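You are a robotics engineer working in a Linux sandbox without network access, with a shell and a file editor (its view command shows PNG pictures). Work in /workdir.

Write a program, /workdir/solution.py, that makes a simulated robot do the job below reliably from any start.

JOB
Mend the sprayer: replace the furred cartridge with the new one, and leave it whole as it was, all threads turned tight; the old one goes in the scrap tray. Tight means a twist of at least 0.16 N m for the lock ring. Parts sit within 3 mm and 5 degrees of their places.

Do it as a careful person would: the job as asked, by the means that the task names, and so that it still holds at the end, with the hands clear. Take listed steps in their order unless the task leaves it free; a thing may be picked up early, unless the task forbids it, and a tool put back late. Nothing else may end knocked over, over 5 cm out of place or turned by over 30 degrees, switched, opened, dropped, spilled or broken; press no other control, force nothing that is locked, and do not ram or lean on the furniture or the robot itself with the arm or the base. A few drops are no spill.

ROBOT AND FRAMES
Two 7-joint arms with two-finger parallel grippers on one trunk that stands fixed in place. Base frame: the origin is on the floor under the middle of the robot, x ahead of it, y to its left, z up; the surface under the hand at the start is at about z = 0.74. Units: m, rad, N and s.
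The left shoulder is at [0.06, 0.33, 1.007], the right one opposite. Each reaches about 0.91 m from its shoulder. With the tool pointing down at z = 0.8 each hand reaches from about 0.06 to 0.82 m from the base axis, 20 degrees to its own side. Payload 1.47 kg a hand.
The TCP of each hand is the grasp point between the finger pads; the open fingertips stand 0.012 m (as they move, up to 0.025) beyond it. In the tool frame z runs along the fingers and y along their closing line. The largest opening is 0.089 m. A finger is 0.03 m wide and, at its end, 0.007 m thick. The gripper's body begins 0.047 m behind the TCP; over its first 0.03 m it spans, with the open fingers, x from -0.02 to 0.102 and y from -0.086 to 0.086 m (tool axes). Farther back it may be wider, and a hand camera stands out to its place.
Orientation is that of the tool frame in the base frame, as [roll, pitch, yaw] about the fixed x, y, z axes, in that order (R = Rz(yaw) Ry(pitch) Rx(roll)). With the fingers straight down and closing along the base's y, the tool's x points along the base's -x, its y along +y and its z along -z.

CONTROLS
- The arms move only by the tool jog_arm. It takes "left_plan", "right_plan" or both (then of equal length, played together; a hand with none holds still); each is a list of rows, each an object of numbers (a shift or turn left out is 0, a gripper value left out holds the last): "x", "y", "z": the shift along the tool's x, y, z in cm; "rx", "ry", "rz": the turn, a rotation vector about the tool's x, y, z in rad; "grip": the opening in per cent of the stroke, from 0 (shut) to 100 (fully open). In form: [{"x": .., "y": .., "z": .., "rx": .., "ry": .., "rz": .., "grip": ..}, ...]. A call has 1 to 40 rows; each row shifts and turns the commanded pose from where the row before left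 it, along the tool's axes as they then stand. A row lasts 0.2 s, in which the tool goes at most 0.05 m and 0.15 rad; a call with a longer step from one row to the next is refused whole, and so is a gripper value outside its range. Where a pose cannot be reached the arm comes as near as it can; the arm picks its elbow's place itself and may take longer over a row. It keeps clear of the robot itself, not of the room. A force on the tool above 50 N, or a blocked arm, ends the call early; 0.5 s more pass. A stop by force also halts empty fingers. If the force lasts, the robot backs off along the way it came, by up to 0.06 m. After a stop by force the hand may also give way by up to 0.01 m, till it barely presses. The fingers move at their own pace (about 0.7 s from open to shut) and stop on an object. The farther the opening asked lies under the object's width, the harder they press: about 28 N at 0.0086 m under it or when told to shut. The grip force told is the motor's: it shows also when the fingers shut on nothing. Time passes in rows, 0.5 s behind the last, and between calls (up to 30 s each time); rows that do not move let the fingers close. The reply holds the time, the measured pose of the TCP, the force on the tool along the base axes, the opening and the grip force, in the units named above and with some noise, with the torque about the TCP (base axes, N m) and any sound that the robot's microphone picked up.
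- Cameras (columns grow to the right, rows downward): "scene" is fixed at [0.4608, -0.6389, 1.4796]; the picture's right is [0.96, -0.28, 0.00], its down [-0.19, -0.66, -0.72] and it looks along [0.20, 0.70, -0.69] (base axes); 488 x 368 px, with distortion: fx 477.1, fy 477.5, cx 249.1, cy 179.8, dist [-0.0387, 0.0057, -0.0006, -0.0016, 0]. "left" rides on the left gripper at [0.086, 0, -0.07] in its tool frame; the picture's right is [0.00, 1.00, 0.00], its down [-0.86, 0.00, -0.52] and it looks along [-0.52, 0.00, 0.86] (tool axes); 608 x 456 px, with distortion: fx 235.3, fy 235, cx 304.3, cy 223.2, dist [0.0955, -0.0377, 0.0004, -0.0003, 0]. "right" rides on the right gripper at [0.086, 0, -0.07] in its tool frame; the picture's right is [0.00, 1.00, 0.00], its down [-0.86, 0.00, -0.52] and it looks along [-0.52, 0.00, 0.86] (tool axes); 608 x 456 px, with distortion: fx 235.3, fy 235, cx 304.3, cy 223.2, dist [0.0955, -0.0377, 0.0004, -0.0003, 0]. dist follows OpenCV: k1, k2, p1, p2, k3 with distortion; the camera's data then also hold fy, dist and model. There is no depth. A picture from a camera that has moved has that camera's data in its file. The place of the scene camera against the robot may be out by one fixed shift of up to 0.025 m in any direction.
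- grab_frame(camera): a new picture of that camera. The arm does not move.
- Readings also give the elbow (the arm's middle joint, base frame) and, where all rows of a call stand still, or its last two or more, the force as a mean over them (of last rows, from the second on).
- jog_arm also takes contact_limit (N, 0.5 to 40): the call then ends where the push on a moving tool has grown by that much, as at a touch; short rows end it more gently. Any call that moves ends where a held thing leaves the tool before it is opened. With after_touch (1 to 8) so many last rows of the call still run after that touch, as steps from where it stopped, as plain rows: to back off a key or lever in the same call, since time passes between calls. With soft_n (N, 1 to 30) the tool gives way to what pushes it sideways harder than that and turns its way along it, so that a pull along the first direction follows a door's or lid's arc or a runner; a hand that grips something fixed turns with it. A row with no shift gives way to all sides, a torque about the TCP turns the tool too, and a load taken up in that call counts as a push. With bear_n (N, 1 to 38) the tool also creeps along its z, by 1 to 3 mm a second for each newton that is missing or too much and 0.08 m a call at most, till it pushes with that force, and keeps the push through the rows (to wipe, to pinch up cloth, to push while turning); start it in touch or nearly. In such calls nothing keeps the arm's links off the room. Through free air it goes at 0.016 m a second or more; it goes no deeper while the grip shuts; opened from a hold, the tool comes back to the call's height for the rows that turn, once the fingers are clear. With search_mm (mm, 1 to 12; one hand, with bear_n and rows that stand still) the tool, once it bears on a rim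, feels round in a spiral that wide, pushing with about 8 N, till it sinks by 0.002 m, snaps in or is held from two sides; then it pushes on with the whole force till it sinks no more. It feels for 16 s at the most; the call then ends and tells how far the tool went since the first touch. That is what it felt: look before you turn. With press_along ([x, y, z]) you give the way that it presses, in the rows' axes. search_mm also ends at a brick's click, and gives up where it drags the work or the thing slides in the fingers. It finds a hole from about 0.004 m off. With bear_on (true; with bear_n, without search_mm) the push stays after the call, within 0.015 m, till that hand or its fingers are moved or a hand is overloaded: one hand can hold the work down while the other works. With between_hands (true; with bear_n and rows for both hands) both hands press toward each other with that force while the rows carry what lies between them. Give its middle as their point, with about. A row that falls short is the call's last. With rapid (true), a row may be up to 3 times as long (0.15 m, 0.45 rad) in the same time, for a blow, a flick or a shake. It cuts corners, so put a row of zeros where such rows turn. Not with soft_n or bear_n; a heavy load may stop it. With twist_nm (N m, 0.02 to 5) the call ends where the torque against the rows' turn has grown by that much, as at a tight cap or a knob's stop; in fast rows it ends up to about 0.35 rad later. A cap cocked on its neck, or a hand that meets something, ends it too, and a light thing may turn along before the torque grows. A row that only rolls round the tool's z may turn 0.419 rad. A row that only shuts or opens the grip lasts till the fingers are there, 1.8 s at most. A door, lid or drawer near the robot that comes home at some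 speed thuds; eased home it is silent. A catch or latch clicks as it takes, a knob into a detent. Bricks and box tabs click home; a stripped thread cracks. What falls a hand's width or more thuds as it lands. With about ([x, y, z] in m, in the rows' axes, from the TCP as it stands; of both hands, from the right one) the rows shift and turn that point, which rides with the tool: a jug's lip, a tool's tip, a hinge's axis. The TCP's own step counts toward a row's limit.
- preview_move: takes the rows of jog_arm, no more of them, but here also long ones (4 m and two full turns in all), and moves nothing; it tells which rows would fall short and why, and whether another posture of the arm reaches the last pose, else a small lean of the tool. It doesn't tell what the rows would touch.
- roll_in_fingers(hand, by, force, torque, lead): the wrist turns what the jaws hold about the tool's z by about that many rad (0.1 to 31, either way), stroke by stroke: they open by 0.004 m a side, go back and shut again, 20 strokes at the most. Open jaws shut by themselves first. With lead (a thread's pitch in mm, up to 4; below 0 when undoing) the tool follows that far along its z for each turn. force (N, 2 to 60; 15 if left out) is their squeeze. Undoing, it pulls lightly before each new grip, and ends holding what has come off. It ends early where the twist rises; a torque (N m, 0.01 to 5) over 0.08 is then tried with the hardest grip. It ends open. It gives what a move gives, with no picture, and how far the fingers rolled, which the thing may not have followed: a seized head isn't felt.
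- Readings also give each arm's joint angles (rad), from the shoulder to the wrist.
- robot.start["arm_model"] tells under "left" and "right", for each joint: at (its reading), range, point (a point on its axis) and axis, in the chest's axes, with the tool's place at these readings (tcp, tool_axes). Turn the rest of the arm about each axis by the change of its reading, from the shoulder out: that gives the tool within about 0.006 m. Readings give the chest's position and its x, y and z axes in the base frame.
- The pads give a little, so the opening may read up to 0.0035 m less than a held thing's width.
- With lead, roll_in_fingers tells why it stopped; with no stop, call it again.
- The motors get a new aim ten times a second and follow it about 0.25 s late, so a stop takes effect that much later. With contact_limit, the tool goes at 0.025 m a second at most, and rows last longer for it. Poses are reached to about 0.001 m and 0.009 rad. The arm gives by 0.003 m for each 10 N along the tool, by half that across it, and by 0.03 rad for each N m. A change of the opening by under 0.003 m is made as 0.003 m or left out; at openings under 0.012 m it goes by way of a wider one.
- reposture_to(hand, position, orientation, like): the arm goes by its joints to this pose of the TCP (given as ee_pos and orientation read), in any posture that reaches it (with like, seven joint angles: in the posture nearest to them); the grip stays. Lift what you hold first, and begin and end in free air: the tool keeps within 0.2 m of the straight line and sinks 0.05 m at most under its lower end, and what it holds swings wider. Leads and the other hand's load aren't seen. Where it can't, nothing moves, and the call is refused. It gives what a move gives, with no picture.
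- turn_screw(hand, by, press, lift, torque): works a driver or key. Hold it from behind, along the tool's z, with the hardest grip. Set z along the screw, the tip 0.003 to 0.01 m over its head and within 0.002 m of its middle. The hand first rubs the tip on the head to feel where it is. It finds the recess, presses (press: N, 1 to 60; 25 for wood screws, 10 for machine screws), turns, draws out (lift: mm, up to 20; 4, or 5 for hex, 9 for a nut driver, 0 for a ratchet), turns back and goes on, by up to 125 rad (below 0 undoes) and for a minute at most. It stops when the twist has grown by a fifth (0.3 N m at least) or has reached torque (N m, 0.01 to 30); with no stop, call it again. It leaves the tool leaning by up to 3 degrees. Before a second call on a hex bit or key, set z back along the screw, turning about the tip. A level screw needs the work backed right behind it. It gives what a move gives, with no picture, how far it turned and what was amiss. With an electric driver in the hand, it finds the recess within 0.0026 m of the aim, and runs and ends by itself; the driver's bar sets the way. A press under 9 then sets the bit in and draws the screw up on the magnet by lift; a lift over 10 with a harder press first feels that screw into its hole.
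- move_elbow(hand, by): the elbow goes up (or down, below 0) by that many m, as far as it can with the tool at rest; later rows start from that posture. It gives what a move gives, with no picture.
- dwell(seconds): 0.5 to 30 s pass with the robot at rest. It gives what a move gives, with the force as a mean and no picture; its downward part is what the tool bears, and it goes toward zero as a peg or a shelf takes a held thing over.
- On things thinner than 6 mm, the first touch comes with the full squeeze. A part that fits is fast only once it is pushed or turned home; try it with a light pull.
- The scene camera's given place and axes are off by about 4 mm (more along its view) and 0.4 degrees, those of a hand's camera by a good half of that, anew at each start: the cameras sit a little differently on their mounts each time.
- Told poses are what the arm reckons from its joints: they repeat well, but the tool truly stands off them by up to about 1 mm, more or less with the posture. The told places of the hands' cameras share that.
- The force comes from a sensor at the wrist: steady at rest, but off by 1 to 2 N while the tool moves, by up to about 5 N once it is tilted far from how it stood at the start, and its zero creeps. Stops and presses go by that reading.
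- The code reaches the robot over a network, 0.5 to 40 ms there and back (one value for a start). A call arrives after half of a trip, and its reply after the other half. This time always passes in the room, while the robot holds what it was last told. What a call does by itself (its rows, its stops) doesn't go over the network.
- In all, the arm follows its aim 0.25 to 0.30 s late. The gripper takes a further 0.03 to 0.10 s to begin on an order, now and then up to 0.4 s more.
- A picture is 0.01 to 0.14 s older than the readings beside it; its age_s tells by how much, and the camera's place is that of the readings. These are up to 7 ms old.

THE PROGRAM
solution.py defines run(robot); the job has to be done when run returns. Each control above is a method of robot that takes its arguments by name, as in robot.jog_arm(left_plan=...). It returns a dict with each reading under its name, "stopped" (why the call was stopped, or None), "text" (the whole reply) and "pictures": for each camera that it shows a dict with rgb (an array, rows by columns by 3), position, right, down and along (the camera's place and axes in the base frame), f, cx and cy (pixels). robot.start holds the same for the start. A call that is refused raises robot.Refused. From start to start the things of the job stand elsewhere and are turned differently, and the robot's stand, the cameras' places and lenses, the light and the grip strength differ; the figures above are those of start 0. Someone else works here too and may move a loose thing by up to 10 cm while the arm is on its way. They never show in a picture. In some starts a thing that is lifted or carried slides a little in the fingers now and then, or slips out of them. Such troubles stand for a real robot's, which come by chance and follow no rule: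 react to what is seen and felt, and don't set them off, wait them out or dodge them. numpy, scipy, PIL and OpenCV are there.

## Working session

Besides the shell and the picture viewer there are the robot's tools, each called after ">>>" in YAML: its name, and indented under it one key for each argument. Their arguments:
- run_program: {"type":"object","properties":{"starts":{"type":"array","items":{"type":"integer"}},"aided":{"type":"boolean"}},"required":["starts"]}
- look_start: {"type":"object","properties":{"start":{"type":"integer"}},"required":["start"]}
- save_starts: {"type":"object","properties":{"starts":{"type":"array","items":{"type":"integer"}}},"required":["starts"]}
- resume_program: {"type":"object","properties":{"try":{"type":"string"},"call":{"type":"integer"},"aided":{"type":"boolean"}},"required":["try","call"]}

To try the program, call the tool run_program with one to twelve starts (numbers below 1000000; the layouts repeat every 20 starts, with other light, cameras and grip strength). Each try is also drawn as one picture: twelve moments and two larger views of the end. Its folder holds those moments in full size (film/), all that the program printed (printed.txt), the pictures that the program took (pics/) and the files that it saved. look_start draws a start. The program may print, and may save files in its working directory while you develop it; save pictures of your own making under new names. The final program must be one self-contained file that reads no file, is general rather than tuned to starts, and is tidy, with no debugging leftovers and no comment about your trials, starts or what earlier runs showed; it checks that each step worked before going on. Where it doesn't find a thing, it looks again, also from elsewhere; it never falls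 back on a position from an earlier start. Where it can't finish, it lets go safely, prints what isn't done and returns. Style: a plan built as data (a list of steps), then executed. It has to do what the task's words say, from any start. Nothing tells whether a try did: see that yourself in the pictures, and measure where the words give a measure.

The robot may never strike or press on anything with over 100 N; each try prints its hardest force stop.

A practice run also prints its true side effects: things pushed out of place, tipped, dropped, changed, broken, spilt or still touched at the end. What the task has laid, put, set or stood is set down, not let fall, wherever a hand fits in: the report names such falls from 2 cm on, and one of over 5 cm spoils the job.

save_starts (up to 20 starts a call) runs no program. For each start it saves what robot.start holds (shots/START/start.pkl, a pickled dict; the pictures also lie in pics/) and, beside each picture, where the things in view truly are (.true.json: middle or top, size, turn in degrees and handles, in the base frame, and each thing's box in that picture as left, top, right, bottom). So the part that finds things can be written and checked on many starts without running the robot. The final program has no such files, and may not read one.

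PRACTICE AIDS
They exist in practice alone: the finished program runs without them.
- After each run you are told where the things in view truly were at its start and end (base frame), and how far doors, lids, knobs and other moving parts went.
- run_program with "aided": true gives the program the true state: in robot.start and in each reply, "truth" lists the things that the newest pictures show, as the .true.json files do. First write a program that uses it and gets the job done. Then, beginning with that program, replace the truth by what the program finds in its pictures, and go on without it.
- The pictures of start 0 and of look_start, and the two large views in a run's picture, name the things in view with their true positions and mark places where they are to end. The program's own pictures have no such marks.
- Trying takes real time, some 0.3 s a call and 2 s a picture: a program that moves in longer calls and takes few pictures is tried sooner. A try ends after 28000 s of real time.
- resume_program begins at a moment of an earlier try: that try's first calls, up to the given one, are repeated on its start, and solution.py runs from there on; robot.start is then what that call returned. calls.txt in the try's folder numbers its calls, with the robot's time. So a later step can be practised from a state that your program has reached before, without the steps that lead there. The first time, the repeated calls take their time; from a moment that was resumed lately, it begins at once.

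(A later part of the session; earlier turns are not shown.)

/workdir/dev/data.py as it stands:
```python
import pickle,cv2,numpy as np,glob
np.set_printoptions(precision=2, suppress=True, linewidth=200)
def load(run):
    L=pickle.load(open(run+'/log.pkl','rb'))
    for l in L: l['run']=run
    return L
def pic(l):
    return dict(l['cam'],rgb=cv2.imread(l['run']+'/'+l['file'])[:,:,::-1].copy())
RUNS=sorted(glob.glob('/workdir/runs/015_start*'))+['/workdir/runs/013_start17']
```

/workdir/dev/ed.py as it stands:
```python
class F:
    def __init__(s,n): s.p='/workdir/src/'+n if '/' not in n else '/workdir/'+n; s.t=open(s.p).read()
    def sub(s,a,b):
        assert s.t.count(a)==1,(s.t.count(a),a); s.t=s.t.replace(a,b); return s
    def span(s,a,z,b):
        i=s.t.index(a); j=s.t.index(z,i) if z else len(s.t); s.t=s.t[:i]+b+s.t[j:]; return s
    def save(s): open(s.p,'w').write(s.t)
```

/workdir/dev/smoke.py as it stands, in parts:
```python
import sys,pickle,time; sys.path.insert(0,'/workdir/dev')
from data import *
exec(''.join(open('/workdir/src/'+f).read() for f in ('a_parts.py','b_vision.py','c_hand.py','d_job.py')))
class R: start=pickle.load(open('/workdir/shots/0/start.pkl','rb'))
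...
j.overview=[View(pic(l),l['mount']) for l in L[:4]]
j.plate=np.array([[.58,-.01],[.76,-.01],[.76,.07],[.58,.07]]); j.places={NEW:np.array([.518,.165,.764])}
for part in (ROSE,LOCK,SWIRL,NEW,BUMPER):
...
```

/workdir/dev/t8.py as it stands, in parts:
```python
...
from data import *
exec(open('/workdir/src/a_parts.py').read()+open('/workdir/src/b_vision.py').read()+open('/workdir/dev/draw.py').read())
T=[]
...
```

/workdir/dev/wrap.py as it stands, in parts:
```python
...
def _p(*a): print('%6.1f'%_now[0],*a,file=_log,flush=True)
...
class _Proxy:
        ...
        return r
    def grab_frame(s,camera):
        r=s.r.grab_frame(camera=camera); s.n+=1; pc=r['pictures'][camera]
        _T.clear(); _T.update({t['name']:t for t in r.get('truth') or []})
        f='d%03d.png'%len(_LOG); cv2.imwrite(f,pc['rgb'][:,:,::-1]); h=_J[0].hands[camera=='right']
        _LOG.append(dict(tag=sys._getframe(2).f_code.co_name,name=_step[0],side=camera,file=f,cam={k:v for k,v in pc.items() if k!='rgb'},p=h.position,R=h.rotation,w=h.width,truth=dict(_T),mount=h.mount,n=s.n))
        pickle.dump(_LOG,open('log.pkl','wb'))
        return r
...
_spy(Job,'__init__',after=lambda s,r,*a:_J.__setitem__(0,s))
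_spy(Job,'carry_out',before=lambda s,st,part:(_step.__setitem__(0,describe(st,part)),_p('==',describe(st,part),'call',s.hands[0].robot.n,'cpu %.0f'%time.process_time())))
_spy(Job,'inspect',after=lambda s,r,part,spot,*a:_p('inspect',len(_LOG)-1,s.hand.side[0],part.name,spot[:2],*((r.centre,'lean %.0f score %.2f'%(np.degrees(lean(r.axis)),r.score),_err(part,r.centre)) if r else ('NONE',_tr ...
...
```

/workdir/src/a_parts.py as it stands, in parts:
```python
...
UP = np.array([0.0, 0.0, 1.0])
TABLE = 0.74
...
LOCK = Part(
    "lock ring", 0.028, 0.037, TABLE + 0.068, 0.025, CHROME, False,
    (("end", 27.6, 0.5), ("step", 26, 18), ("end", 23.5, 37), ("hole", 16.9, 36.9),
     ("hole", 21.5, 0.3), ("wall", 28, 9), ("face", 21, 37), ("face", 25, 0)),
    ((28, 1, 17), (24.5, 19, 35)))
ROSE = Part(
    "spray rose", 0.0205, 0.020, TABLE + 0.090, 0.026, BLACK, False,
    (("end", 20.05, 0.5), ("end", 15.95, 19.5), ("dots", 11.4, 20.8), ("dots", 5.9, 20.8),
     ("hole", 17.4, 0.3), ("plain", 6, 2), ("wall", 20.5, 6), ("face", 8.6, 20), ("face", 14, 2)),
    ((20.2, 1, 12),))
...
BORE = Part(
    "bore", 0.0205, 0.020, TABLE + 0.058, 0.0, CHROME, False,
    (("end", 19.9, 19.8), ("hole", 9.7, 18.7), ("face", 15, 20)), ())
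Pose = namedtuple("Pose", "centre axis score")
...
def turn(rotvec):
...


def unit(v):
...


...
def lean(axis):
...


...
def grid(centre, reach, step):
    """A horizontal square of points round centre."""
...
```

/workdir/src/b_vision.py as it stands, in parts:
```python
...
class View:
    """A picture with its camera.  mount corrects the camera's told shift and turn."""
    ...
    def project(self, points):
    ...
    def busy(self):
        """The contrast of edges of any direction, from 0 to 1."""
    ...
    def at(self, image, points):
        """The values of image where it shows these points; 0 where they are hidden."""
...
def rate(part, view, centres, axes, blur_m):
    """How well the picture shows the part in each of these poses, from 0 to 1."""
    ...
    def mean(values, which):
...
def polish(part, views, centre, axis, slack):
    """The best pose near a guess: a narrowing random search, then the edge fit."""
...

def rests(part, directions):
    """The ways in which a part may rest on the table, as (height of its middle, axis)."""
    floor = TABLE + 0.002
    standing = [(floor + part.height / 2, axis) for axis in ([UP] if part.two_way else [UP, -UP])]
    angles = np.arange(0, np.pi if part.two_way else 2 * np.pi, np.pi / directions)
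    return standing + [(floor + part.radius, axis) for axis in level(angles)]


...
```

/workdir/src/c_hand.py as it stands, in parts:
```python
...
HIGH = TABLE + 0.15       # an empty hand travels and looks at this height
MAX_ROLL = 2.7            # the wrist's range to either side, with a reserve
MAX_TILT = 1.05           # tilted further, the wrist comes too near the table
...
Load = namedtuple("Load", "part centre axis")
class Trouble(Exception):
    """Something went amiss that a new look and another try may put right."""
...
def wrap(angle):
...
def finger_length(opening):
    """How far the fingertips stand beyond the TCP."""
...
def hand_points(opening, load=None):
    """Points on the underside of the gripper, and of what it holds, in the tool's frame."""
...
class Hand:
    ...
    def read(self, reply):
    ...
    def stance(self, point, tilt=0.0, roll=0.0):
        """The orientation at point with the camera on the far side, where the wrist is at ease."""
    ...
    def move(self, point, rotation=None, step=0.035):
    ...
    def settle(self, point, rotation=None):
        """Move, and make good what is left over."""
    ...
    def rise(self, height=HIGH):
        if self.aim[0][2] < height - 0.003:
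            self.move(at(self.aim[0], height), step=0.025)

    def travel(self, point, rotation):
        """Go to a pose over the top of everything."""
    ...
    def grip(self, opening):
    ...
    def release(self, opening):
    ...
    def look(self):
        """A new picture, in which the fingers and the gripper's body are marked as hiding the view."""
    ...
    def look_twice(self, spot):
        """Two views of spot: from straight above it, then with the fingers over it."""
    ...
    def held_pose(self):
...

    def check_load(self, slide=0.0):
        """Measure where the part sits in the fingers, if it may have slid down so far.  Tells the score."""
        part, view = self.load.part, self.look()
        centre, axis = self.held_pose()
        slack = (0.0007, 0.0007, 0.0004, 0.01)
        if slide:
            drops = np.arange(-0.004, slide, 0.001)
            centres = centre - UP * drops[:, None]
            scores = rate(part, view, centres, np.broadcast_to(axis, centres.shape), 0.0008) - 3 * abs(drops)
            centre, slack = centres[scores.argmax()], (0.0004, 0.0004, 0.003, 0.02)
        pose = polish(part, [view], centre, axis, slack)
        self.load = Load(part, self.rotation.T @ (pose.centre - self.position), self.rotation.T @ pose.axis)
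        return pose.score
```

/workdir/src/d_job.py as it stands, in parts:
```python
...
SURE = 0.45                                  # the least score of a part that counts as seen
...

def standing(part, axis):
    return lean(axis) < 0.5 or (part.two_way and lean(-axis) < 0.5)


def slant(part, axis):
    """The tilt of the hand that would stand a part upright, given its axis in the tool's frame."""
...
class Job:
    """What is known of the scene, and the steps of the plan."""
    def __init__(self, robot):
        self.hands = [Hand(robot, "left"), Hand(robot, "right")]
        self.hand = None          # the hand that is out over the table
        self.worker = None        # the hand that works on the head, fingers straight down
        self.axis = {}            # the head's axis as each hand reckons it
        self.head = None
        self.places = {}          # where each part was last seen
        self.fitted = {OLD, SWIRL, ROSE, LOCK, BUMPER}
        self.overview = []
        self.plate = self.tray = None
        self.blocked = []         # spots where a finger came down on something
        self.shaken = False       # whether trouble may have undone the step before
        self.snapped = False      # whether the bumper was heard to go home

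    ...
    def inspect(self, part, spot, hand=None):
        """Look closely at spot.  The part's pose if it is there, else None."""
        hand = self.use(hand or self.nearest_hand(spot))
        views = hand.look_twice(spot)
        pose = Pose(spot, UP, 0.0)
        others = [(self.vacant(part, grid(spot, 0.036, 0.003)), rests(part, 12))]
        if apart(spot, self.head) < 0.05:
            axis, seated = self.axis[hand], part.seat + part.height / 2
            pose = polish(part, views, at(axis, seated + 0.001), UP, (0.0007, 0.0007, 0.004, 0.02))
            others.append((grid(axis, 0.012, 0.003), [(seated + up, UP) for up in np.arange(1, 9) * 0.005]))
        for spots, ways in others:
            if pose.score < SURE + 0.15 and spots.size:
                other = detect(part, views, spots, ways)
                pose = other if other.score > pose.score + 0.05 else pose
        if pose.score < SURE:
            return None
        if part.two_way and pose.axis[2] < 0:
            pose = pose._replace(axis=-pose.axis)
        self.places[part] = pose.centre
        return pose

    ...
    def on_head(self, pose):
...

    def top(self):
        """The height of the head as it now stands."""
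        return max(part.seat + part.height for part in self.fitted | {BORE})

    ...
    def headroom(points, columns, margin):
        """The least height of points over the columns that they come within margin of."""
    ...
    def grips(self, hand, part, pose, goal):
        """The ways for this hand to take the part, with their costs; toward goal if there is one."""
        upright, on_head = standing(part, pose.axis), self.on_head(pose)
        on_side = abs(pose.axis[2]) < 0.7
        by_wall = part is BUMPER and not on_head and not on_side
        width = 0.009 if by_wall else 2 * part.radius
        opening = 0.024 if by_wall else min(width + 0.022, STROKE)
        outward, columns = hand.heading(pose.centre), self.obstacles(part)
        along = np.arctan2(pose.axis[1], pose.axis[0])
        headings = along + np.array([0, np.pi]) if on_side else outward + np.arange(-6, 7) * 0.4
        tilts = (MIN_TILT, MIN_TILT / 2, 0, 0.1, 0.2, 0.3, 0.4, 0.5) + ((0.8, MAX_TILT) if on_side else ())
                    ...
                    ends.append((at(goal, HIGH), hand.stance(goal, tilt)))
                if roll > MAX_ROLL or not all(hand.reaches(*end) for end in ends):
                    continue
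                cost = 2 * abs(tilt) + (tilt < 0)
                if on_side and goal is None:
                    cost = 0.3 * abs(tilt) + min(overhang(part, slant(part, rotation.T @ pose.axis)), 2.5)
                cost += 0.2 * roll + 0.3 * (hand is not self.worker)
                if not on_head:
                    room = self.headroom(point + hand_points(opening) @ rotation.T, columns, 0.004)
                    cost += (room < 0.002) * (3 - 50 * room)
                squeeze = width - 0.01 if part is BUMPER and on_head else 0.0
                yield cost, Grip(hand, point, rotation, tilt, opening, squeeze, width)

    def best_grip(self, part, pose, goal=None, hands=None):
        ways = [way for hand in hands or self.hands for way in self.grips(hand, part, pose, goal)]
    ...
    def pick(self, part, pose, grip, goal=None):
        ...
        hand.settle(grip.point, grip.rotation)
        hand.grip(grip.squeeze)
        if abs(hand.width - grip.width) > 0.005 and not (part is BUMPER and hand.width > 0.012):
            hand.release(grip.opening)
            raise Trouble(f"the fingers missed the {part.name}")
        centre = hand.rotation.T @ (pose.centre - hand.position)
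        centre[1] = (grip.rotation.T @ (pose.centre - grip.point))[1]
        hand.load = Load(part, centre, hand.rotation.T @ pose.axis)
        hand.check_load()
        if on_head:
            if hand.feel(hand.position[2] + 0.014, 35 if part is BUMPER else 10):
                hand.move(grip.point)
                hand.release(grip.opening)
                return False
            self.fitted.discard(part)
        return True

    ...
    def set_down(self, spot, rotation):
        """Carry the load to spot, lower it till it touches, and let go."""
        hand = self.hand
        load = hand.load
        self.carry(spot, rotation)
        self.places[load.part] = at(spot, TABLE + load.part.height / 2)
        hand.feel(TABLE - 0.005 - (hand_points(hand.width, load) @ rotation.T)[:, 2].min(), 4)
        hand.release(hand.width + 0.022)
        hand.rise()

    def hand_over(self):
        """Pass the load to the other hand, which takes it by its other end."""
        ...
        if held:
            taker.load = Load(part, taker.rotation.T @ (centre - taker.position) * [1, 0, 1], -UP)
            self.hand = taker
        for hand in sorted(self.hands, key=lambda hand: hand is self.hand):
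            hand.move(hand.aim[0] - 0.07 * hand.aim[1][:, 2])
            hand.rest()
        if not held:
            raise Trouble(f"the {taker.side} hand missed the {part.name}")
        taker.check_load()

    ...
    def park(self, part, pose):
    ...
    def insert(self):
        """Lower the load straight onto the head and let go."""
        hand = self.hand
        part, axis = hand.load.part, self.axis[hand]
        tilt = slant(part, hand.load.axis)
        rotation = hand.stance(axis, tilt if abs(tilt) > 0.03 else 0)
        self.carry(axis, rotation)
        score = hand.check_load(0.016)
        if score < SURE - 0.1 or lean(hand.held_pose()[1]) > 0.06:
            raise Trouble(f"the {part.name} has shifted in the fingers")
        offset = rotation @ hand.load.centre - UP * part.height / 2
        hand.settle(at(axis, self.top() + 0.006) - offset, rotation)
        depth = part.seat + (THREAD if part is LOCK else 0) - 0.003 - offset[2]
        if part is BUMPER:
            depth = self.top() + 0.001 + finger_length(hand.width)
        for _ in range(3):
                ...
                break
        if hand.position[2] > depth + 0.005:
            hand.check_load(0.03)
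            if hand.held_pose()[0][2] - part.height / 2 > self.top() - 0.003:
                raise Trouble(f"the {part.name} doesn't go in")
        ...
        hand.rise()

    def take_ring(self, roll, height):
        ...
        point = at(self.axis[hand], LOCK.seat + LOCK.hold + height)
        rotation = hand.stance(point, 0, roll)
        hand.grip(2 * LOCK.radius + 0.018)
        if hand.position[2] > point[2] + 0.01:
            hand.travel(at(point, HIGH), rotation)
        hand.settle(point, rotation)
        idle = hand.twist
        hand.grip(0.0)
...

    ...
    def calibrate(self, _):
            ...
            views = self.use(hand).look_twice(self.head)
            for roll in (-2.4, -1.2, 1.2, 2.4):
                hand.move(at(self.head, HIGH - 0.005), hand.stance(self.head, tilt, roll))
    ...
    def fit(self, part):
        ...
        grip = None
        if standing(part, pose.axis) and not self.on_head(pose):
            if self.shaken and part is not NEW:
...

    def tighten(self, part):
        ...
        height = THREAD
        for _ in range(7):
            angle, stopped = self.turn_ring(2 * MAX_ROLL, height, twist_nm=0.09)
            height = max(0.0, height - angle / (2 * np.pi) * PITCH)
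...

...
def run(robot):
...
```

View /workdir/pics/v.png

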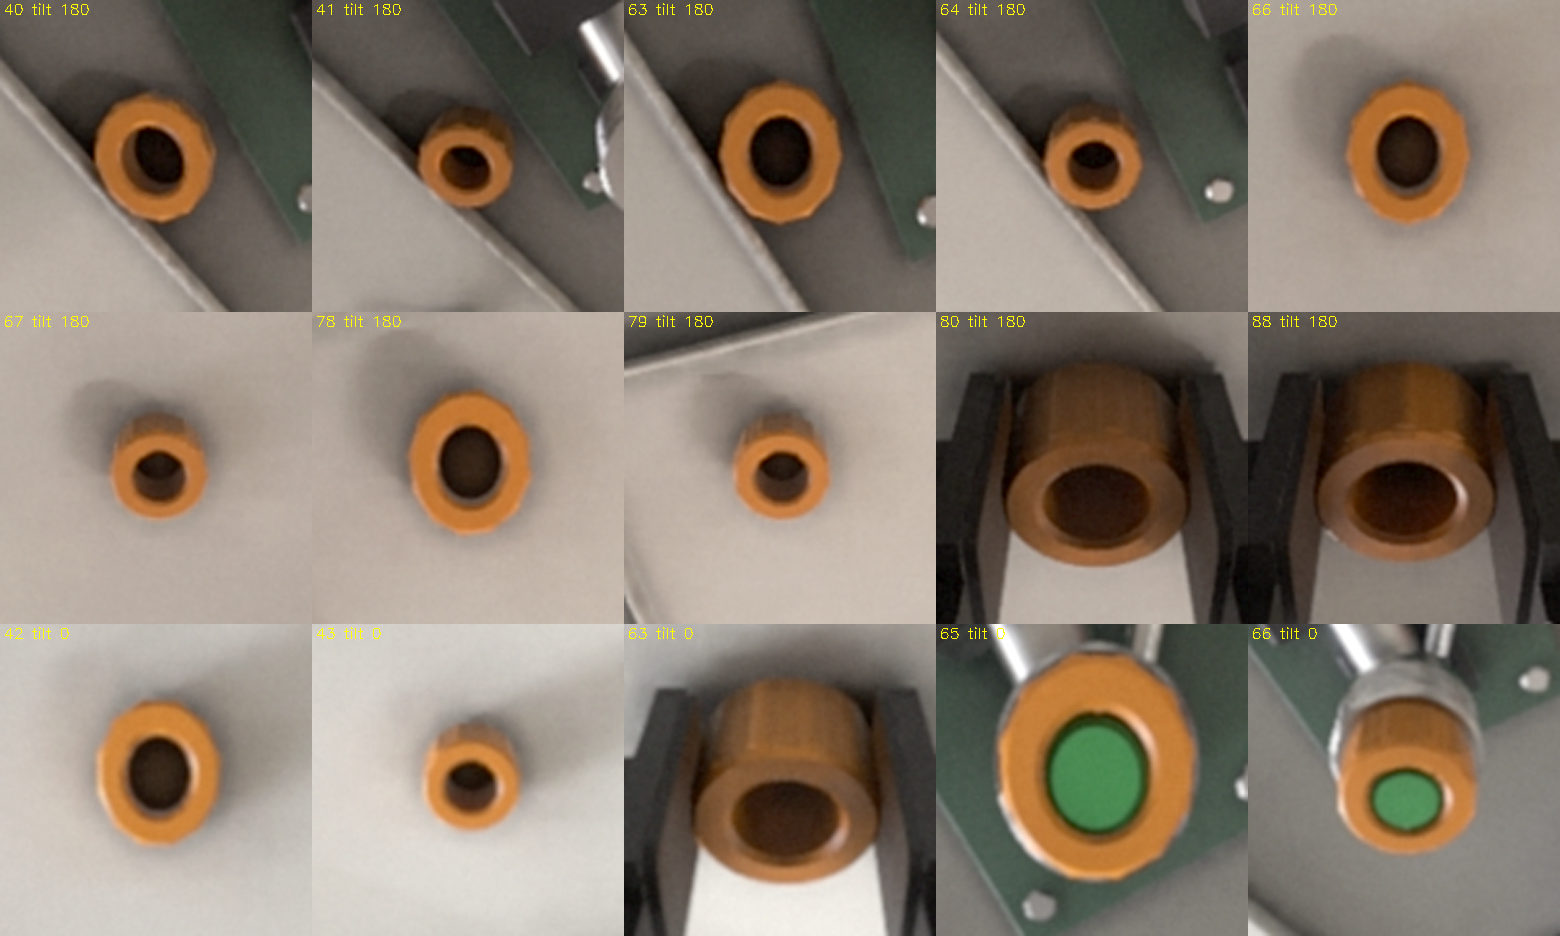

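```bash
cd /workdir; python3 - <<'E'
import sys; sys.path.insert(0,'/workdir/dev')
from ed import F
c=F('c_hand.py')
c.sub('MAX_ROLL = 2.7 ','MAX_ROLL = 2.2 ')
c.sub('''        if self.aim[0][2] < height - 0.003:
            self.move(at(self.aim[0], height), step=0.025)''','''        """Go straight up, and away from the end of the wrist's range."""
        point, rotation = self.aim
        if point[2] < height - 0.003:
            self.move(at(point, height), turn(UP * (np.clip(self.roll, -2.7, 2.7) - self.roll)) @ rotation, 0.025)''')
c.span('    def check_load(',None,'''    def check_load(self, way, least, most):
        """Measure the load's pose, which may be off by so much along way.  Tells the score."""
        part, view = self.load.part, self.look()
        centre, axis = self.held_pose()
        shifts = np.arange(least, most, 0.001)
        centres = centre + way * shifts[:, None]
        scores = rate(part, view, centres, np.broadcast_to(axis, centres.shape), 0.0008) - 3 * abs(shifts)
        pose = polish(part, [view], centres[scores.argmax()], axis, (*(0.0004 + 0.002 * abs(way)), 0.015))
        self.load = Load(part, self.rotation.T @ (pose.centre - self.position), self.rotation.T @ pose.axis)
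        return pose.score
''').save()
d=F('d_job.py')
d.sub('''            others.append((grid(axis, 0.012, 0.003), [(seated + up, UP) for up in np.arange(1, 9) * 0.005]))
        for spots, ways in others:
            if pose.score < SURE + 0.15 and spots.size:''','''            top = self.top(part)
            askew = [(height, UP) for height in np.arange(seated + 0.005, top + part.height / 2, 0.005)]
            others.append((grid(axis, 0.021, 0.003), askew + rests(part, 8, top)))
        for spots, ways in others:
            if pose.score < 0.75 and spots.size:''')
d.sub('''        views = hand.look_twice(spot)
        pose = Pose(''','''        views = self.close_up = hand.look_twice(spot)
        pose = Pose(''')
d.sub('''        self.overview = []
''','''        self.overview, self.close_up = [], []
''')
d.sub('''    def top(self):
        """The height of the head as it now stands."""
        return max(part.seat + part.height for part in self.fitted | {BORE})''','''    def top(self, but=None):
        """The height of the head as it now stands."""
        return max(part.seat + part.height for part in self.fitted - {but} | {BORE})''')
d.sub('''                    room = self.headroom(point + hand_points(opening) @ rotation.T, columns, 0.004)
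                    cost += (room < 0.002) * (3 - 50 * room)''','''                    room = self.headroom(point + hand_points(opening) @ rotation.T, columns, 0.004)
                    tips = [(x, side * (opening / 2 + y), finger_length(width))
                            for x in np.arange(-0.015, 0.016, 0.003) for y in (0, 0.004, 0.008) for side in (-1, 1)]
                    view = self.close_up[0]
                    edges = view.at(view.busy(), point + np.array(tips) @ rotation.T)
                    cost += (room < 0.002) * (3 - 50 * room) + 3 * np.mean(edges > 0.6)''')
d.sub('''        hand.check_load()
        if on_head:''','''        reach = 0.002 if on_head else 0.012
        if hand.check_load(unit(np.cross(hand.rotation[:, 1], UP)), -reach, reach) < SURE - 0.1 and not on_head:
            hand.release(grip.opening)
            raise Trouble(f"the {part.name} doesn't sit in the fingers as it should")
        if on_head:''')
d.sub('''        taker.check_load()''','''        taker.check_load(taker.rotation[:, 0], -0.004, 0.004)''')
d.sub('hand.check_load(0.016)','hand.check_load(-UP, -0.004, 0.016)')
d.sub('''            hand.check_load(0.03)
            if hand.held_pose()[0][2] - part.height / 2 > self.top() - 0.003:''','''            hand.check_load(-UP, -0.004, 0.03)
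            if hand.held_pose()[0][2] - part.height / 2 > (self.top() + part.seat) / 2:''')
d.sub('''        rotation = hand.stance(point, 0, roll)
        hand.grip(2 * LOCK.radius + 0.018)
        if hand.position[2] > point[2] + 0.01:
            hand.travel(at(point, HIGH), rotation)
        hand.settle(point, rotation)''','''        hand.grip(2 * LOCK.radius + 0.018)
        if hand.position[2] > point[2] + 0.01:
            hand.travel(at(point, HIGH), hand.stance(point))
            hand.move(point)
        hand.settle(point, turn(UP * (roll - hand.roll)) @ hand.aim[1])''')
d.sub('''            for roll in (-2.4, -1.2, 1.2, 2.4):''','''            for roll in MAX_ROLL * np.array([-1, -0.5, 0.5, 1]):''')
d.sub('''def standing(part, axis):
    return lean(axis) < 0.5 or (part.two_way and lean(-axis) < 0.5)


''','')
d.sub('upright, on_head = standing(part, pose.axis), self.on_head(pose)','upright, on_head = lean(pose.axis) < 0.5, self.on_head(pose)')
d.sub('if standing(part, pose.axis) and not self.on_head(pose):','if lean(pose.axis) < 0.05 and not self.on_head(pose):')
d.sub('''        for _ in range(7):
            angle''','''        for _ in range(8):
            angle''')
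d.sub('''                    hand.rise()
                return''','''                    hand.rise()
                    hand.robot.dwell(seconds=3)
                return''')
d.save()
b=F('b_vision.py')
b.sub('''def rests(part, directions):
    """The ways in which a part may rest on the table, as (height of its middle, axis)."""
    floor = TABLE + 0.002
''','''def rests(part, directions, floor=TABLE + 0.002):
    """The ways in which a part may rest on a floor, as (height of its middle, axis)."""
''').save()
w=F('dev/wrap.py')
w.sub('''    def grab_frame''','''    def dwell(s,**k): s.n+=1; return s.r.dwell(**k)
    def grab_frame''')
w.sub("""'cpu %.0f'%time.process_time())""","""'cpu %.0f'%time.process_time(),*[np.round(getattr(s.hands[0].robot,'last',s.hands[0].robot.start)[k+'_joint angles'],1) for k in ('left','right')])""")
w.save()
f=F('dev/faults.py')
f.t+='''    park=Job.park_load
    def g(s):
        key=(s.hand.load.part,'flip')
        if key in todo: todo.remove(key); s.hand.load=s.hand.load._replace(axis=-s.hand.load.axis); _p('FLIP')
        return park(s)
    Job.park_load=g
'''
f.save()
open('dev/cfg.py','w').write('''SALT=0; COUNT=2
CHOICES=[(ROSE,'flip'),(LOCK,'flip')]
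''')
E
sed -i 's/detect(part,V,np.array(t\[.centre.\]),0.009,/detect(part,V,grid(np.array(t["centre"]),0.009,0.003),/' dev/t7.py
sed -i 's/^j.plate=/j.close_up=j.overview; j.plate=/' dev/smoke.py; python3 dev/smoke.py | head -2; dev/build.sh dev/wrap.py dev/faults.py dev/cfg.py
```

```text
spray  (0.45, 0) l t0.00 r0.0 s0.00 [0.62 0.18] | l t0.00 r0.0 s3.14 [0.48 0.  ] | l t-0.52 r0.7 s1.05 [0.48 0.  ] | l t1.05 r-1.0 s-0.52 [ 0.46 -0.04] | l t1.05 r0.7 s-0.52 [ 0.46 -0.04]
spray  (0.7, 0.3) l t0.00 r0.0 s0.00 [0.62 0.18] | l t0.00 r0.0 s3.14 [0.48 0.  ] | l t0.00 r0.0 s1.57 [0.48 0.  ] | l t-0.52 r1.5 s1.05 [0.48 0.  ] | l t1.05 r0.0 s-0.52 [ 0.46 -0.04]
1291 solution.py
```

>>> run_program:
  starts: [2,3,7]
  aided: true

```text
start 2: the program ran to its end; ended at 725 s after 409 calls; force stops 0; side effects: none; picture: runs/019_start2/film.png
truly, at the start (base frame, m): new cartridge middle [0.516, 0.374, 0.764], turned -81.0 degrees; spray rose middle [0.57, 0.18, 0.84], turned -90.0 degrees; lock ring middle [0.57, 0.18, 0.827], turned -90.0 degrees; rubber bumper middle [0.57, 0.18, 0.84], turned -90.0 degrees; spray scrap top [0.59, -0.06, 0.744], turned -90.0 degrees; scrap tray middle [0.59, -0.06, 0.755], turned -90.0 degrees
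truly, at the end (base frame, m): 
  the furred cartridge slipped out of the fingers; trying again
  the fingers missed the furred cartridge; trying again
  the fingers missed the furred cartridge; trying again
  the fingers missed the furred cartridge; trying again
  the fingers missed the furred cartridge; trying again
  the fingers missed the furred cartridge; trying again
  the fingers missed the furred cartridge; trying again
  the fingers missed the furred cartridge; trying again
  the fingers missed the furred cartridge; trying again
  the fingers missed the furred cartridge; trying again
Stopped: too many tries.  Not done: scrap the furred cartridge; fit the new cartridge; fit the swirl ring; fit the spray rose; fit the lock ring; tighten the lock ring; fit the rubber bumper; press the rubber bumper; clear hands.

start 3: the program ran to its end; ended at 418 s after 230 calls; force stops 1, the hardest at 50 N; side effects: spray rose is still touched; picture: runs/019_start3/film.png
truly, at the start (base frame, m): new cartridge middle [0.52, 0.203, 0.764], turned -84.0 degrees; spray rose middle [0.62, 0.08, 0.84], turned -90.0 degrees; lock ring middle [0.62, 0.08, 0.827], turned -90.0 degrees; rubber bumper middle [0.62, 0.08, 0.84], turned -90.0 degrees; spray scrap top [0.64, -0.16, 0.744], turned -90.0 degrees; scrap tray middle [0.64, -0.16, 0.755], turned -90.0 degrees; white parts tray middle [0.577, 0.289, 0.746], turned -84.0 degrees
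truly, at the end (base frame, m): new cartridge middle [0.521, 0.202, 0.764], turned -84.0 degrees; swirl ring middle [0.62, 0.081, 0.829], turned -90.0 degrees; spray rose middle [0.354, -0.402, 0.995], turned 153.0 degrees; lock ring middle [0.507, -0.012, 0.758], turned -98.0 degrees; rubber bumper middle [0.631, 0.24, 0.756], turned -69.0 degrees; furred cartridge middle [0.62, 0.08, 0.818], turned -90.0 degrees; white parts tray middle [0.577, 0.289, 0.746], turned -84.0 degrees; scrap tray middle [0.64, -0.16, 0.755], turned -90.0 degrees; sprayer leaflet middle [0.936, -0.051, 0.873], turned -90.0 degrees
  the left hand didn't get there: out of reach; trying again
  the right hand didn't get there: out of reach
  the right hand didn't get there: out of reach
  the right hand didn't get there: out of reach
  the right hand didn't get there: stopped in row 4 (right hand): the force on the tool passed its limit at 50 N (the readings are from after the stop) (hand on the other arm); the commanded pose is now the measured one; trying again
  the right hand didn't get there: out of reach
  the right hand didn't get there: out of reach
  the right hand didn't get there: out of reach
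  the left hand didn't get there: out of reach; trying again
  the left hand didn't get there: out of reach; trying again
  the left hand didn't get there: out of reach; trying again
  the left hand didn't get there: out of reach; trying again
  the left hand didn't get there: out of reach; trying again
  the left hand didn't get there: out of reach; trying again
  the left hand didn't get there: out of reach; trying again
  the left hand didn't get there: out of reach; trying again
Stopped: too many tries.  Not done: take off the spray rose; take off the swirl ring; scrap the furred cartridge; fit the new cartridge; fit the swirl ring; fit the spray rose; fit the lock ring; tighten the lock ring; fit the rubber bumper; press the rubber bumper; clear hands.

start 7: the program ran to its end; ended at 777 s after 425 calls; force stops 0; side effects: none; picture: runs/019_start7/film.png
truly, at the start (base frame, m): new cartridge middle [0.613, 0.191, 0.764], turned -114.0 degrees; spray rose middle [0.67, -0.02, 0.84], turned -90.0 degrees; lock ring middle [0.67, -0.02, 0.827], turned -90.0 degrees; rubber bumper middle [0.67, -0.02, 0.84], turned -90.0 degrees; spray scrap top [0.69, -0.26, 0.744], turned -90.0 degrees; scrap tray middle [0.69, -0.26, 0.755], turned -90.0 degrees
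truly, at the end (base frame, m): 
  the spray rose doesn't sit in the fingers as it should; trying again
  the spray rose doesn't sit in the fingers as it should; trying again
  the fingers missed the spray rose; trying again
  the right hand didn't get there: out of reach; trying again
  the right hand didn't get there: out of reach; trying again
  the right hand didn't get there: out of reach; trying again
  the right hand didn't get there: out of reach; trying again
Stopped: too many tries.  Not done: fit the spray rose; fit the lock ring; tighten the lock ring; fit the rubber bumper; press the rubber bumper; clear hands.
```

```bash
cd /workdir; for s in 2 3 7; do echo "--- $s"; sed -n '/FLIP/,$p' runs/019_start$s/dev.txt | grep -v -E "feel|stroke" | cut -c1-250 | head -34; done
```

```text
--- 2
 240.2 FLIP
 278.5 load 30 [-2.4 -0.4  6.5] [ 0.  0. -1.] w 0.0547 score 0.43 err [-3.2  1.1  2. ] tilt 179
 278.5 set_down [0.4349 0.2259 0.74  ] tilt 0.00
 309.7 inspect 32 l lock ring [0.4349 0.2259] [0.4368 0.2291 0.7563] lean 180 score 0.72 unseen
 309.7 == take off the spray rose call 144 cpu 34 [ 0.4 -0.2 -0.1  2.5 -0.   0.8  0. ] [-0.1 -0.6 -0.1  2.5 -0.1  1.3  0.1]
 315.6 inspect 34 l spray rose [0.5694 0.1794] [0.5697 0.181  0.8394] lean 0 score 0.65 unseen
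 315.6 pick l [0.5697 0.181  0.8554] tilt 0.00 roll 0.00
 328.0 load 35 [-0.   0.1 15.9] [ 0. -0. -1.] w 0.0403 score 0.71 unseen
 330.0 FLIP
 367.7 load 36 [-2.2  0.1 16.7] [-0.  0. -1.] w 0.0401 score 0.44 unseen
 367.7 set_down [0.3749 0.1659 0.74  ] tilt 0.00
 394.9 inspect 38 l spray rose [0.3749 0.1659] [0.377  0.1688 0.7508] lean 180 score 0.74 unseen
 394.9 == take off the swirl ring call 182 cpu 43 [ 0.1 -0.3  0.4  2.6  0.1  0.9 -0.1] [-0.1 -0.6 -0.1  2.5 -0.1  1.3  0.1]
 401.7 inspect 40 l swirl ring [0.5694 0.1794] [0.5692 0.1806 0.8278] lean 0 score 0.85 unseen
 401.7 pick l [0.5692 0.1806 0.8443] tilt 0.00 roll 0.00
 410.3 load 41 [-1.9  0.4 16.7] [-0.    0.01 -1.  ] w 0.0329 score 0.81 unseen
 412.3 set_down [0.4499 0.0159 0.74  ] tilt 0.00
 428.0 inspect 43 l swirl ring [0.4499 0.0159] [0.452  0.0141 0.75  ] lean 0 score 0.90 unseen
 428.0 == scrap the furred cartridge call 204 cpu 47 [ 0.3  0.2  0.4  2.  -0.1  0.9  0.1] [-0.1 -0.6 -0.1  2.5 -0.1  1.3  0.1]
 437.3 inspect 47 l furred cartridge [0.5694 0.1794] [0.5701 0.1807 0.8153] lean 1 score 0.60 unseen
 437.3 pick l [0.5701 0.1807 0.8423] tilt 0.00 roll 0.00
 451.4 load 48 [-3.   0.3 28.4] [-0.02  0.01 -1.  ] w 0.018 score 0.64 unseen
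 453.6 set_down [ 0.5914 -0.0586  0.74  ] tilt 0.00
 457.6 #222 l [0.5873, 0.0097, 0.8346] F [-0.1, 0.5, -0.2] w 0.0 ['stopped in row 13 (left hand): the held thing left the tool; the commanded pose is now the measured one']
 458.8 PRINT   the furred cartridge slipped out of the fingers; trying again
 470.0 inspect 52 l furred cartridge [0.5873 0.0097] [0.565  0.0342 0.7607] lean 26 score 0.51 unseen
 470.0 pick l [0.565  0.0342 0.7907] tilt 0.30 roll -0.80
 487.6 PRINT   the fingers missed the furred cartridge; trying again
 501.4 inspect 56 l furred cartridge [0.565  0.0342] [0.5655 0.0389 0.7581] lean 0 score 0.49 unseen
 501.4 pick l [0.5655 0.0389 0.7851] tilt 0.00 roll -0.80
 515.5 PRINT   the fingers missed the furred cartridge; trying again
 528.8 inspect 60 l furred cartridge [0.5655 0.0389] [0.5664 0.039  0.7599] lean 0 score 0.50 unseen
 528.8 pick l [0.5664 0.039  0.7869] tilt 0.00 roll -0.80
 543.9 PRINT   the fingers missed the furred cartridge; trying again
--- 3
 224.0 FLIP
 258.9 load 30 [-4.3  0.6  6.4] [ 0.  0. -1.] w 0.0556 score 0.44 err [-3.7 -0.2  0.7] tilt 179
 258.9 set_down [ 0.5042 -0.0139  0.74  ] tilt 0.00
 285.6 inspect 32 l lock ring [ 0.5042 -0.0139] [ 0.5065 -0.011   0.7557] lean 180 score 0.63 err [-0.5  1.  -2.3] tilt 180
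 285.6 == take off the spray rose call 146 cpu 32 [-0.1  0.5  0.9  1.8 -0.5  1.1  0.3] [ 0.4 -0.7 -0.6  2.4 -0.4  1.3  0.4]
 291.6 inspect 34 l spray rose [0.619  0.0793] [0.6192 0.0817 0.8394] lean 1 score 0.63 err [-0.8  0.7 -0.6] tilt 0
 291.6 pick l [0.6192 0.0817 0.8554] tilt 0.00 roll 0.00
 306.0 load 35 [-0.5 -0.3 16.7] [-0.01 -0.01 -1.  ] w 0.0404 score 0.60 err [-1.3  1.  -0.6] tilt 0
 308.0 FLIP
 331.4 #169 l [0.4206, 0.0091, 0.9923] F [0.0, -1.1, -0.5] w 0.0888 ['left hand out of reach, approached as far as the arm can: row 6 (row 6: joint 5, 7 at its end (1 is at the shoulder); short by 0.0']
 331.4 PRINT   the left hand didn't get there: out of reach; trying again
 331.4 set_down [0.4442 0.0761 0.74  ] tilt 0.00
 337.2 #171 r [0.4389, 0.039, 0.8145] F [0.5, -6.8, 0.3] w 0.04 ['right hand out of reach, approached as far as the arm can: row 13 (row 13: the arm would meet the other arm; short by 0.005 m and ']
 337.2 PRINT   the right hand didn't get there: out of reach
 337.2 set_down [0.4442 0.0761 0.74  ] tilt 0.00
 338.8 #173 r [0.439, 0.0392, 0.8141] F [0.6, -6.8, 0.4] w 0.04 ['right hand out of reach, approached as far as the arm can: row 1 (row 1: the arm would meet the other arm; short by 0.007 m and 0.']
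 338.8 PRINT   the right hand didn't get there: out of reach
 338.8 set_down [0.4442 0.0761 0.74  ] tilt 0.00
 340.3 #175 r [0.439, 0.0391, 0.8141] F [0.6, -6.7, 0.3] w 0.04 ['right hand out of reach, approached as far as the arm can: row 1 (row 1: the arm would meet the other arm; short by 0.008 m and 0.']
 340.3 PRINT   the right hand didn't get there: out of reach
 341.8 #176 r [0.4504, 0.0291, 0.8638] F [4.2, -7.8, 0.7] w 0.04 ['stops so far: 1, the hardest at 50 N', 'stopped in row 4 (right hand): the force on the tool passed its limit at 50 N (the readings are from after the stop) (hand on the ']
 341.8 PRINT   the right hand didn't get there: stopped in row 4 (right hand): the force on the tool passed its limit at 50 N (the readings are from after the stop) (hand on the other arm); the commanded pose is now the measured one; trying again
 341.8 set_down [0.4442 0.0761 0.74  ] tilt 0.00
 343.2 #177 r [0.4503, 0.0312, 0.8195] F [3.2, -4.7, 1.6] w 0.04 ['stops so far: 1, the hardest at 50 N']
 344.2 #178 r [0.4508, 0.0332, 0.8172] F [4.1, -8.5, 3.4] w 0.04 ['right hand out of reach, approached as far as the arm can: row 2 (row 2: the arm would meet the other arm; short by 0.006 m and 0.', 'stops so far: 1, the hardest at 50 N']
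 344.2 PRINT   the right hand didn't get there: out of reach
 344.2 set_down [0.4442 0.0761 0.74  ] tilt 0.00
 345.0 #179 r [0.4516, 0.0325, 0.8155] F [3.4, -7.8, 3.6] w 0.04 ['stops so far: 1, the hardest at 50 N']
 345.8 #180 r [0.4515, 0.0325, 0.8154] F [3.4, -7.9, 3.8] w 0.04 ['right hand out of reach, approached as far as the arm can: row 1 (row 1: the arm would meet the other arm; short by 0.009 m and 0.', 'stops so far: 1, the hardest at 50 N']
 345.8 PRINT   the right hand didn't get there: out of reach
 345.8 set_down [0.4442 0.0761 0.74  ] tilt 0.00
 346.6 #181 r [0.4515, 0.0325, 0.8154] F [3.6, -8.1, 3.7] w 0.04 ['stops so far: 1, the hardest at 50 N']
 347.3 #182 r [0.4515, 0.0325, 0.8154] F [3.5, -7.8, 3.6] w 0.04 ['right hand out of reach, approached as far as the arm can: row 1 (row 1: the arm would meet the other arm; short by 0.009 m and 0.', 'stops so far: 1, the hardest at 50 N']
 347.3 PRINT   the right hand didn't get there: out of reach
--- 7
 233.6 FLIP
 267.4 load 30 [-3.5 -1.   7.3] [ 0.01  0.   -1.  ] w 0.0549 score 0.39 err [-3.5 -0.6  0.4] tilt 180
 267.4 set_down [ 0.5432 -0.079   0.74  ] tilt 0.00
 295.1 inspect 32 r lock ring [ 0.5432 -0.079 ] [ 0.5451 -0.0806  0.7579] lean 180 score 0.80 unseen
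 295.1 == take off the spray rose call 146 cpu 28 [ 0.  -0.6 -0.2  2.5 -0.1  1.3  0.1] [-0.2  0.4  0.8  1.8 -0.4  1.   0.2]
 300.9 inspect 34 r spray rose [ 0.6667 -0.0196] [ 0.6676 -0.0197  0.8403] lean 0 score 0.70 unseen
 300.9 pick r [ 0.6676 -0.0197  0.8563] tilt 0.00 roll 0.00
 316.1 load 35 [ 0.   0.3 16.6] [ 0. -0. -1.] w 0.0409 score 0.73 unseen
 318.0 FLIP
 353.0 load 36 [-5.4  0.4 16.5] [-0. -0. -1.] w 0.0403 score 0.41 unseen
 353.0 set_down [ 0.4732 -0.034   0.74  ] tilt 0.00
 378.8 inspect 38 r spray rose [ 0.4732 -0.034 ] [ 0.4769 -0.0365  0.7522] lean 180 score 0.69 unseen
 378.8 == take off the swirl ring call 184 cpu 38 [-0.  -0.6 -0.2  2.5 -0.1  1.3  0.1] [-2.  -0.2  2.5  2.   0.2  0.9 -0.1]
 386.4 inspect 40 r swirl ring [ 0.6667 -0.0196] [ 0.6681 -0.0186  0.8313] lean 0 score 0.84 unseen
 386.4 pick r [ 0.6681 -0.0186  0.8478] tilt 0.00 roll 0.00
 394.8 load 41 [ 0.3 -0.4 16.8] [ 0. -0. -1.] w 0.0339 score 0.82 unseen
 396.8 set_down [ 0.5432 -0.169   0.74  ] tilt 0.00
 412.0 inspect 43 r swirl ring [ 0.5432 -0.169 ] [ 0.5442 -0.1691  0.7522] lean 0 score 0.88 unseen
 412.0 == scrap the furred cartridge call 207 cpu 42 [-0.  -0.6 -0.2  2.5 -0.1  1.3  0.1] [-2.1 -0.3  2.3  2.   0.3  0.9 -0.2]
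 422.0 inspect 47 r furred cartridge [ 0.6667 -0.0196] [ 0.6684 -0.0188  0.8209] lean 1 score 0.62 unseen
 422.0 pick r [ 0.6684 -0.0188  0.8479] tilt 0.00 roll -0.00
 436.6 load 48 [ 0.2 -0.3 27.1] [ 0.   -0.01 -1.  ] w 0.0178 score 0.42 unseen
 438.5 set_down [ 0.6887 -0.2576  0.74  ] tilt 0.00
 455.7 inspect 52 r furred cartridge [ 0.6887 -0.2576] [ 0.6877 -0.2586  0.7659] lean 0 score 0.61 unseen
 455.7 == fit the new cartridge call 237 cpu 54 [-0.  -0.6 -0.2  2.5 -0.1  1.3  0.1] [-2.5 -0.8  2.4  1.4  0.5  1.2 -0.3]
 468.4 inspect 54 l new cartridge [0.61  0.185] [0.6126 0.189  0.7632] lean 0 score 0.81 unseen
 468.4 pick l [0.6126 0.189  0.7912] tilt 0.10 roll 0.00
 483.6 load 55 [-4.1  0.4 28.5] [ 0.1   0.   -0.99] w 0.0175 score 0.49 unseen
 489.0 load 56 [-4.2  0.6 28.9] [ 0.1   0.   -0.99] w 0.0175 score 0.65 unseen
 507.5 inspect 58 r new cartridge [ 0.6709 -0.022 ] [ 0.6689 -0.019   0.8198] lean 1 score 0.76 unseen
 507.5 == fit the swirl ring call 269 cpu 60 [ 0.  -0.6 -0.2  2.5 -0.1  1.2  0.1] [-2.4 -0.9  2.5  1.   0.5  1.3 -0.2]
 511.6 inspect 60 r swirl ring [ 0.5442 -0.1691] [ 0.5438 -0.1692  0.7512] lean 0 score 0.86 unseen
 511.6 pick r [ 0.5438 -0.1692  0.7677] tilt 0.00 roll -0.00
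 523.2 load 61 [-1.   0.1 16.7] [ 0.  0. -1.] w 0.0339 score 0.76 unseen
```

```bash
cd /workdir; cat > dev/zoomat.py <<'E'
import sys; sys.path.insert(0,'/workdir/dev')
from data import *
exec(open('/workdir/src/a_parts.py').read()+open('/workdir/src/b_vision.py').read())
def zoom(run,idx,point,size=60):
    L=load(run); T=[]
    for i in idx:
        l=L[i]; v=View(pic(l),l['mount'])
        c=v.project(np.array(point)); o=np.round(c-size).astype(int)
        im=np.pad(v.picture['rgb'][:,:,::-1],((300,300),(300,300),(0,0)))[o[1]+300:o[1]+300+2*size,o[0]+300:o[0]+300+2*size]
        im=cv2.resize(np.clip((im/255.)**0.75*280,0,255).astype('uint8'),(312,312),interpolation=cv2.INTER_CUBIC)
        cv2.putText(im,'%s %d'%(run[-10:],i),(3,14),0,0.5,(0,255,255),1); T.append(im)
    return T
def tile(T,cols=5):
    while len(T)%cols: T.append(T[0]*0)
    cv2.imwrite('/workdir/pics/v.png',np.vstack([np.hstack(T[k:k+cols]) for k in range(0,len(T),cols)]))
E
python3 - <<'E'
import sys; sys.path.insert(0,'/workdir/dev')
from zoomat import *
tile(zoom('runs/019_start2',[51,52,55,56],[.565,.039,.75])+zoom('runs/018_start7',[55,56],[.673,-.247,.753])+zoom('runs/018_start5',[56,57],[.518,.09,.764])+zoom('runs/018_start5',[61,62,100,101],[.565,-.012,.825])[:2]+zoom('runs/018_start5',[100,101],[.374,-.023,.75]),4)
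E
sed -n '/511.6 pick/,$p' runs/019_start7/dev.txt | grep -v -E "feel|stroke" | cut -c1-250 | head -24
```

```text
 511.6 pick r [ 0.5438 -0.1692  0.7677] tilt 0.00 roll -0.00
 523.2 load 61 [-1.   0.1 16.7] [ 0.  0. -1.] w 0.0339 score 0.76 unseen
 528.3 load 62 [-0.8  0.2 15.9] [ 0.01  0.   -1.  ] w 0.0339 score 0.75 unseen
 532.1 load 63 [-0.7  0.  16.1] [ 0.01  0.   -1.  ] w 0.0339 score 0.77 unseen
 539.3 inspect 65 r swirl ring [ 0.6688 -0.0187] [ 0.6688 -0.0181  0.8307] lean 0 score 0.87 unseen
 539.3 == fit the spray rose call 295 cpu 63 [ 0.  -0.6 -0.2  2.5 -0.1  1.2  0.1] [-2.3 -1.   2.5  1.   0.5  1.4 -0.2]
 543.2 inspect 67 r spray rose [ 0.4769 -0.0365] [ 0.4767 -0.0363  0.752 ] lean 180 score 0.66 unseen
 543.2 pick r [ 0.4767 -0.0363  0.7676] tilt 0.00 roll -0.00
 556.7 load 68 [-0.6  0.  16. ] [0.01 0.   1.  ] w 0.0403 score 0.35 unseen
 592.7 load 69 [-1.7  0.3 17.1] [-0. -0. -1.] w 0.0403 score 0.53 unseen
 592.7 set_down [ 0.4732 -0.034   0.74  ] tilt 0.00
 618.6 inspect 71 r spray rose [ 0.4732 -0.034 ] [ 0.4732 -0.0323  0.7523] lean 0 score 0.74 unseen
 618.6 pick r [ 0.4732 -0.0323  0.7683] tilt 0.00 roll 0.00
 632.2 load 72 [ 0.  -0.1 16.7] [-0.  0. -1.] w 0.0409 score 0.33 unseen
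 633.5 PRINT   the spray rose doesn't sit in the fingers as it should; trying again
 643.7 inspect 74 r spray rose [ 0.4732 -0.0323] [ 0.473  -0.0331  0.7531] lean 0 score 0.72 unseen
 643.7 == fit the swirl ring call 348 cpu 76 [-0.  -0.6 -0.2  2.5 -0.1  1.3  0.1] [-2.  -0.3  2.6  2.   0.2  0.9 -0.1]
 650.2 inspect 76 r swirl ring [ 0.6688 -0.0181] [ 0.6688 -0.0181  0.8307] lean 0 score 0.86 unseen
 655.1 inspect 78 r spray rose [ 0.473  -0.0331] [ 0.473  -0.0332  0.7515] lean 0 score 0.74 unseen
 655.1 pick r [ 0.473  -0.0332  0.7675] tilt 0.00 roll 0.00
 669.5 load 79 [ 0.  -0.1 16. ] [ 0. -0. -1.] w 0.0409 score 0.32 unseen
 670.7 PRINT   the spray rose doesn't sit in the fingers as it should; trying again
 679.3 inspect 81 r spray rose [ 0.473  -0.0332] [ 0.4733 -0.0339  0.7518] lean 0 score 0.70 unseen
 679.3 == fit the swirl ring call 373 cpu 85 [-0.  -0.6 -0.2  2.5 -0.1  1.3  0.1] [-1.9 -0.3  2.5  2.   0.2  0.9 -0.1]Traceback (most recent call last):
  File "<stdin>", line 3, in <module>
  File "/workdir/dev/zoomat.py", line 10, in zoom
    im=cv2.resize(np.clip((im/255.)**0.75*280,0,255).astype('uint8'),(312,312),interpolation=cv2.INTER_CUBIC)
cv2.error: OpenCV(4.12.0) /io/opencv/modules/imgproc/src/resize.cpp:4208: error: (-215:Assertion failed) !ssize.empty() in function 'resize'
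```

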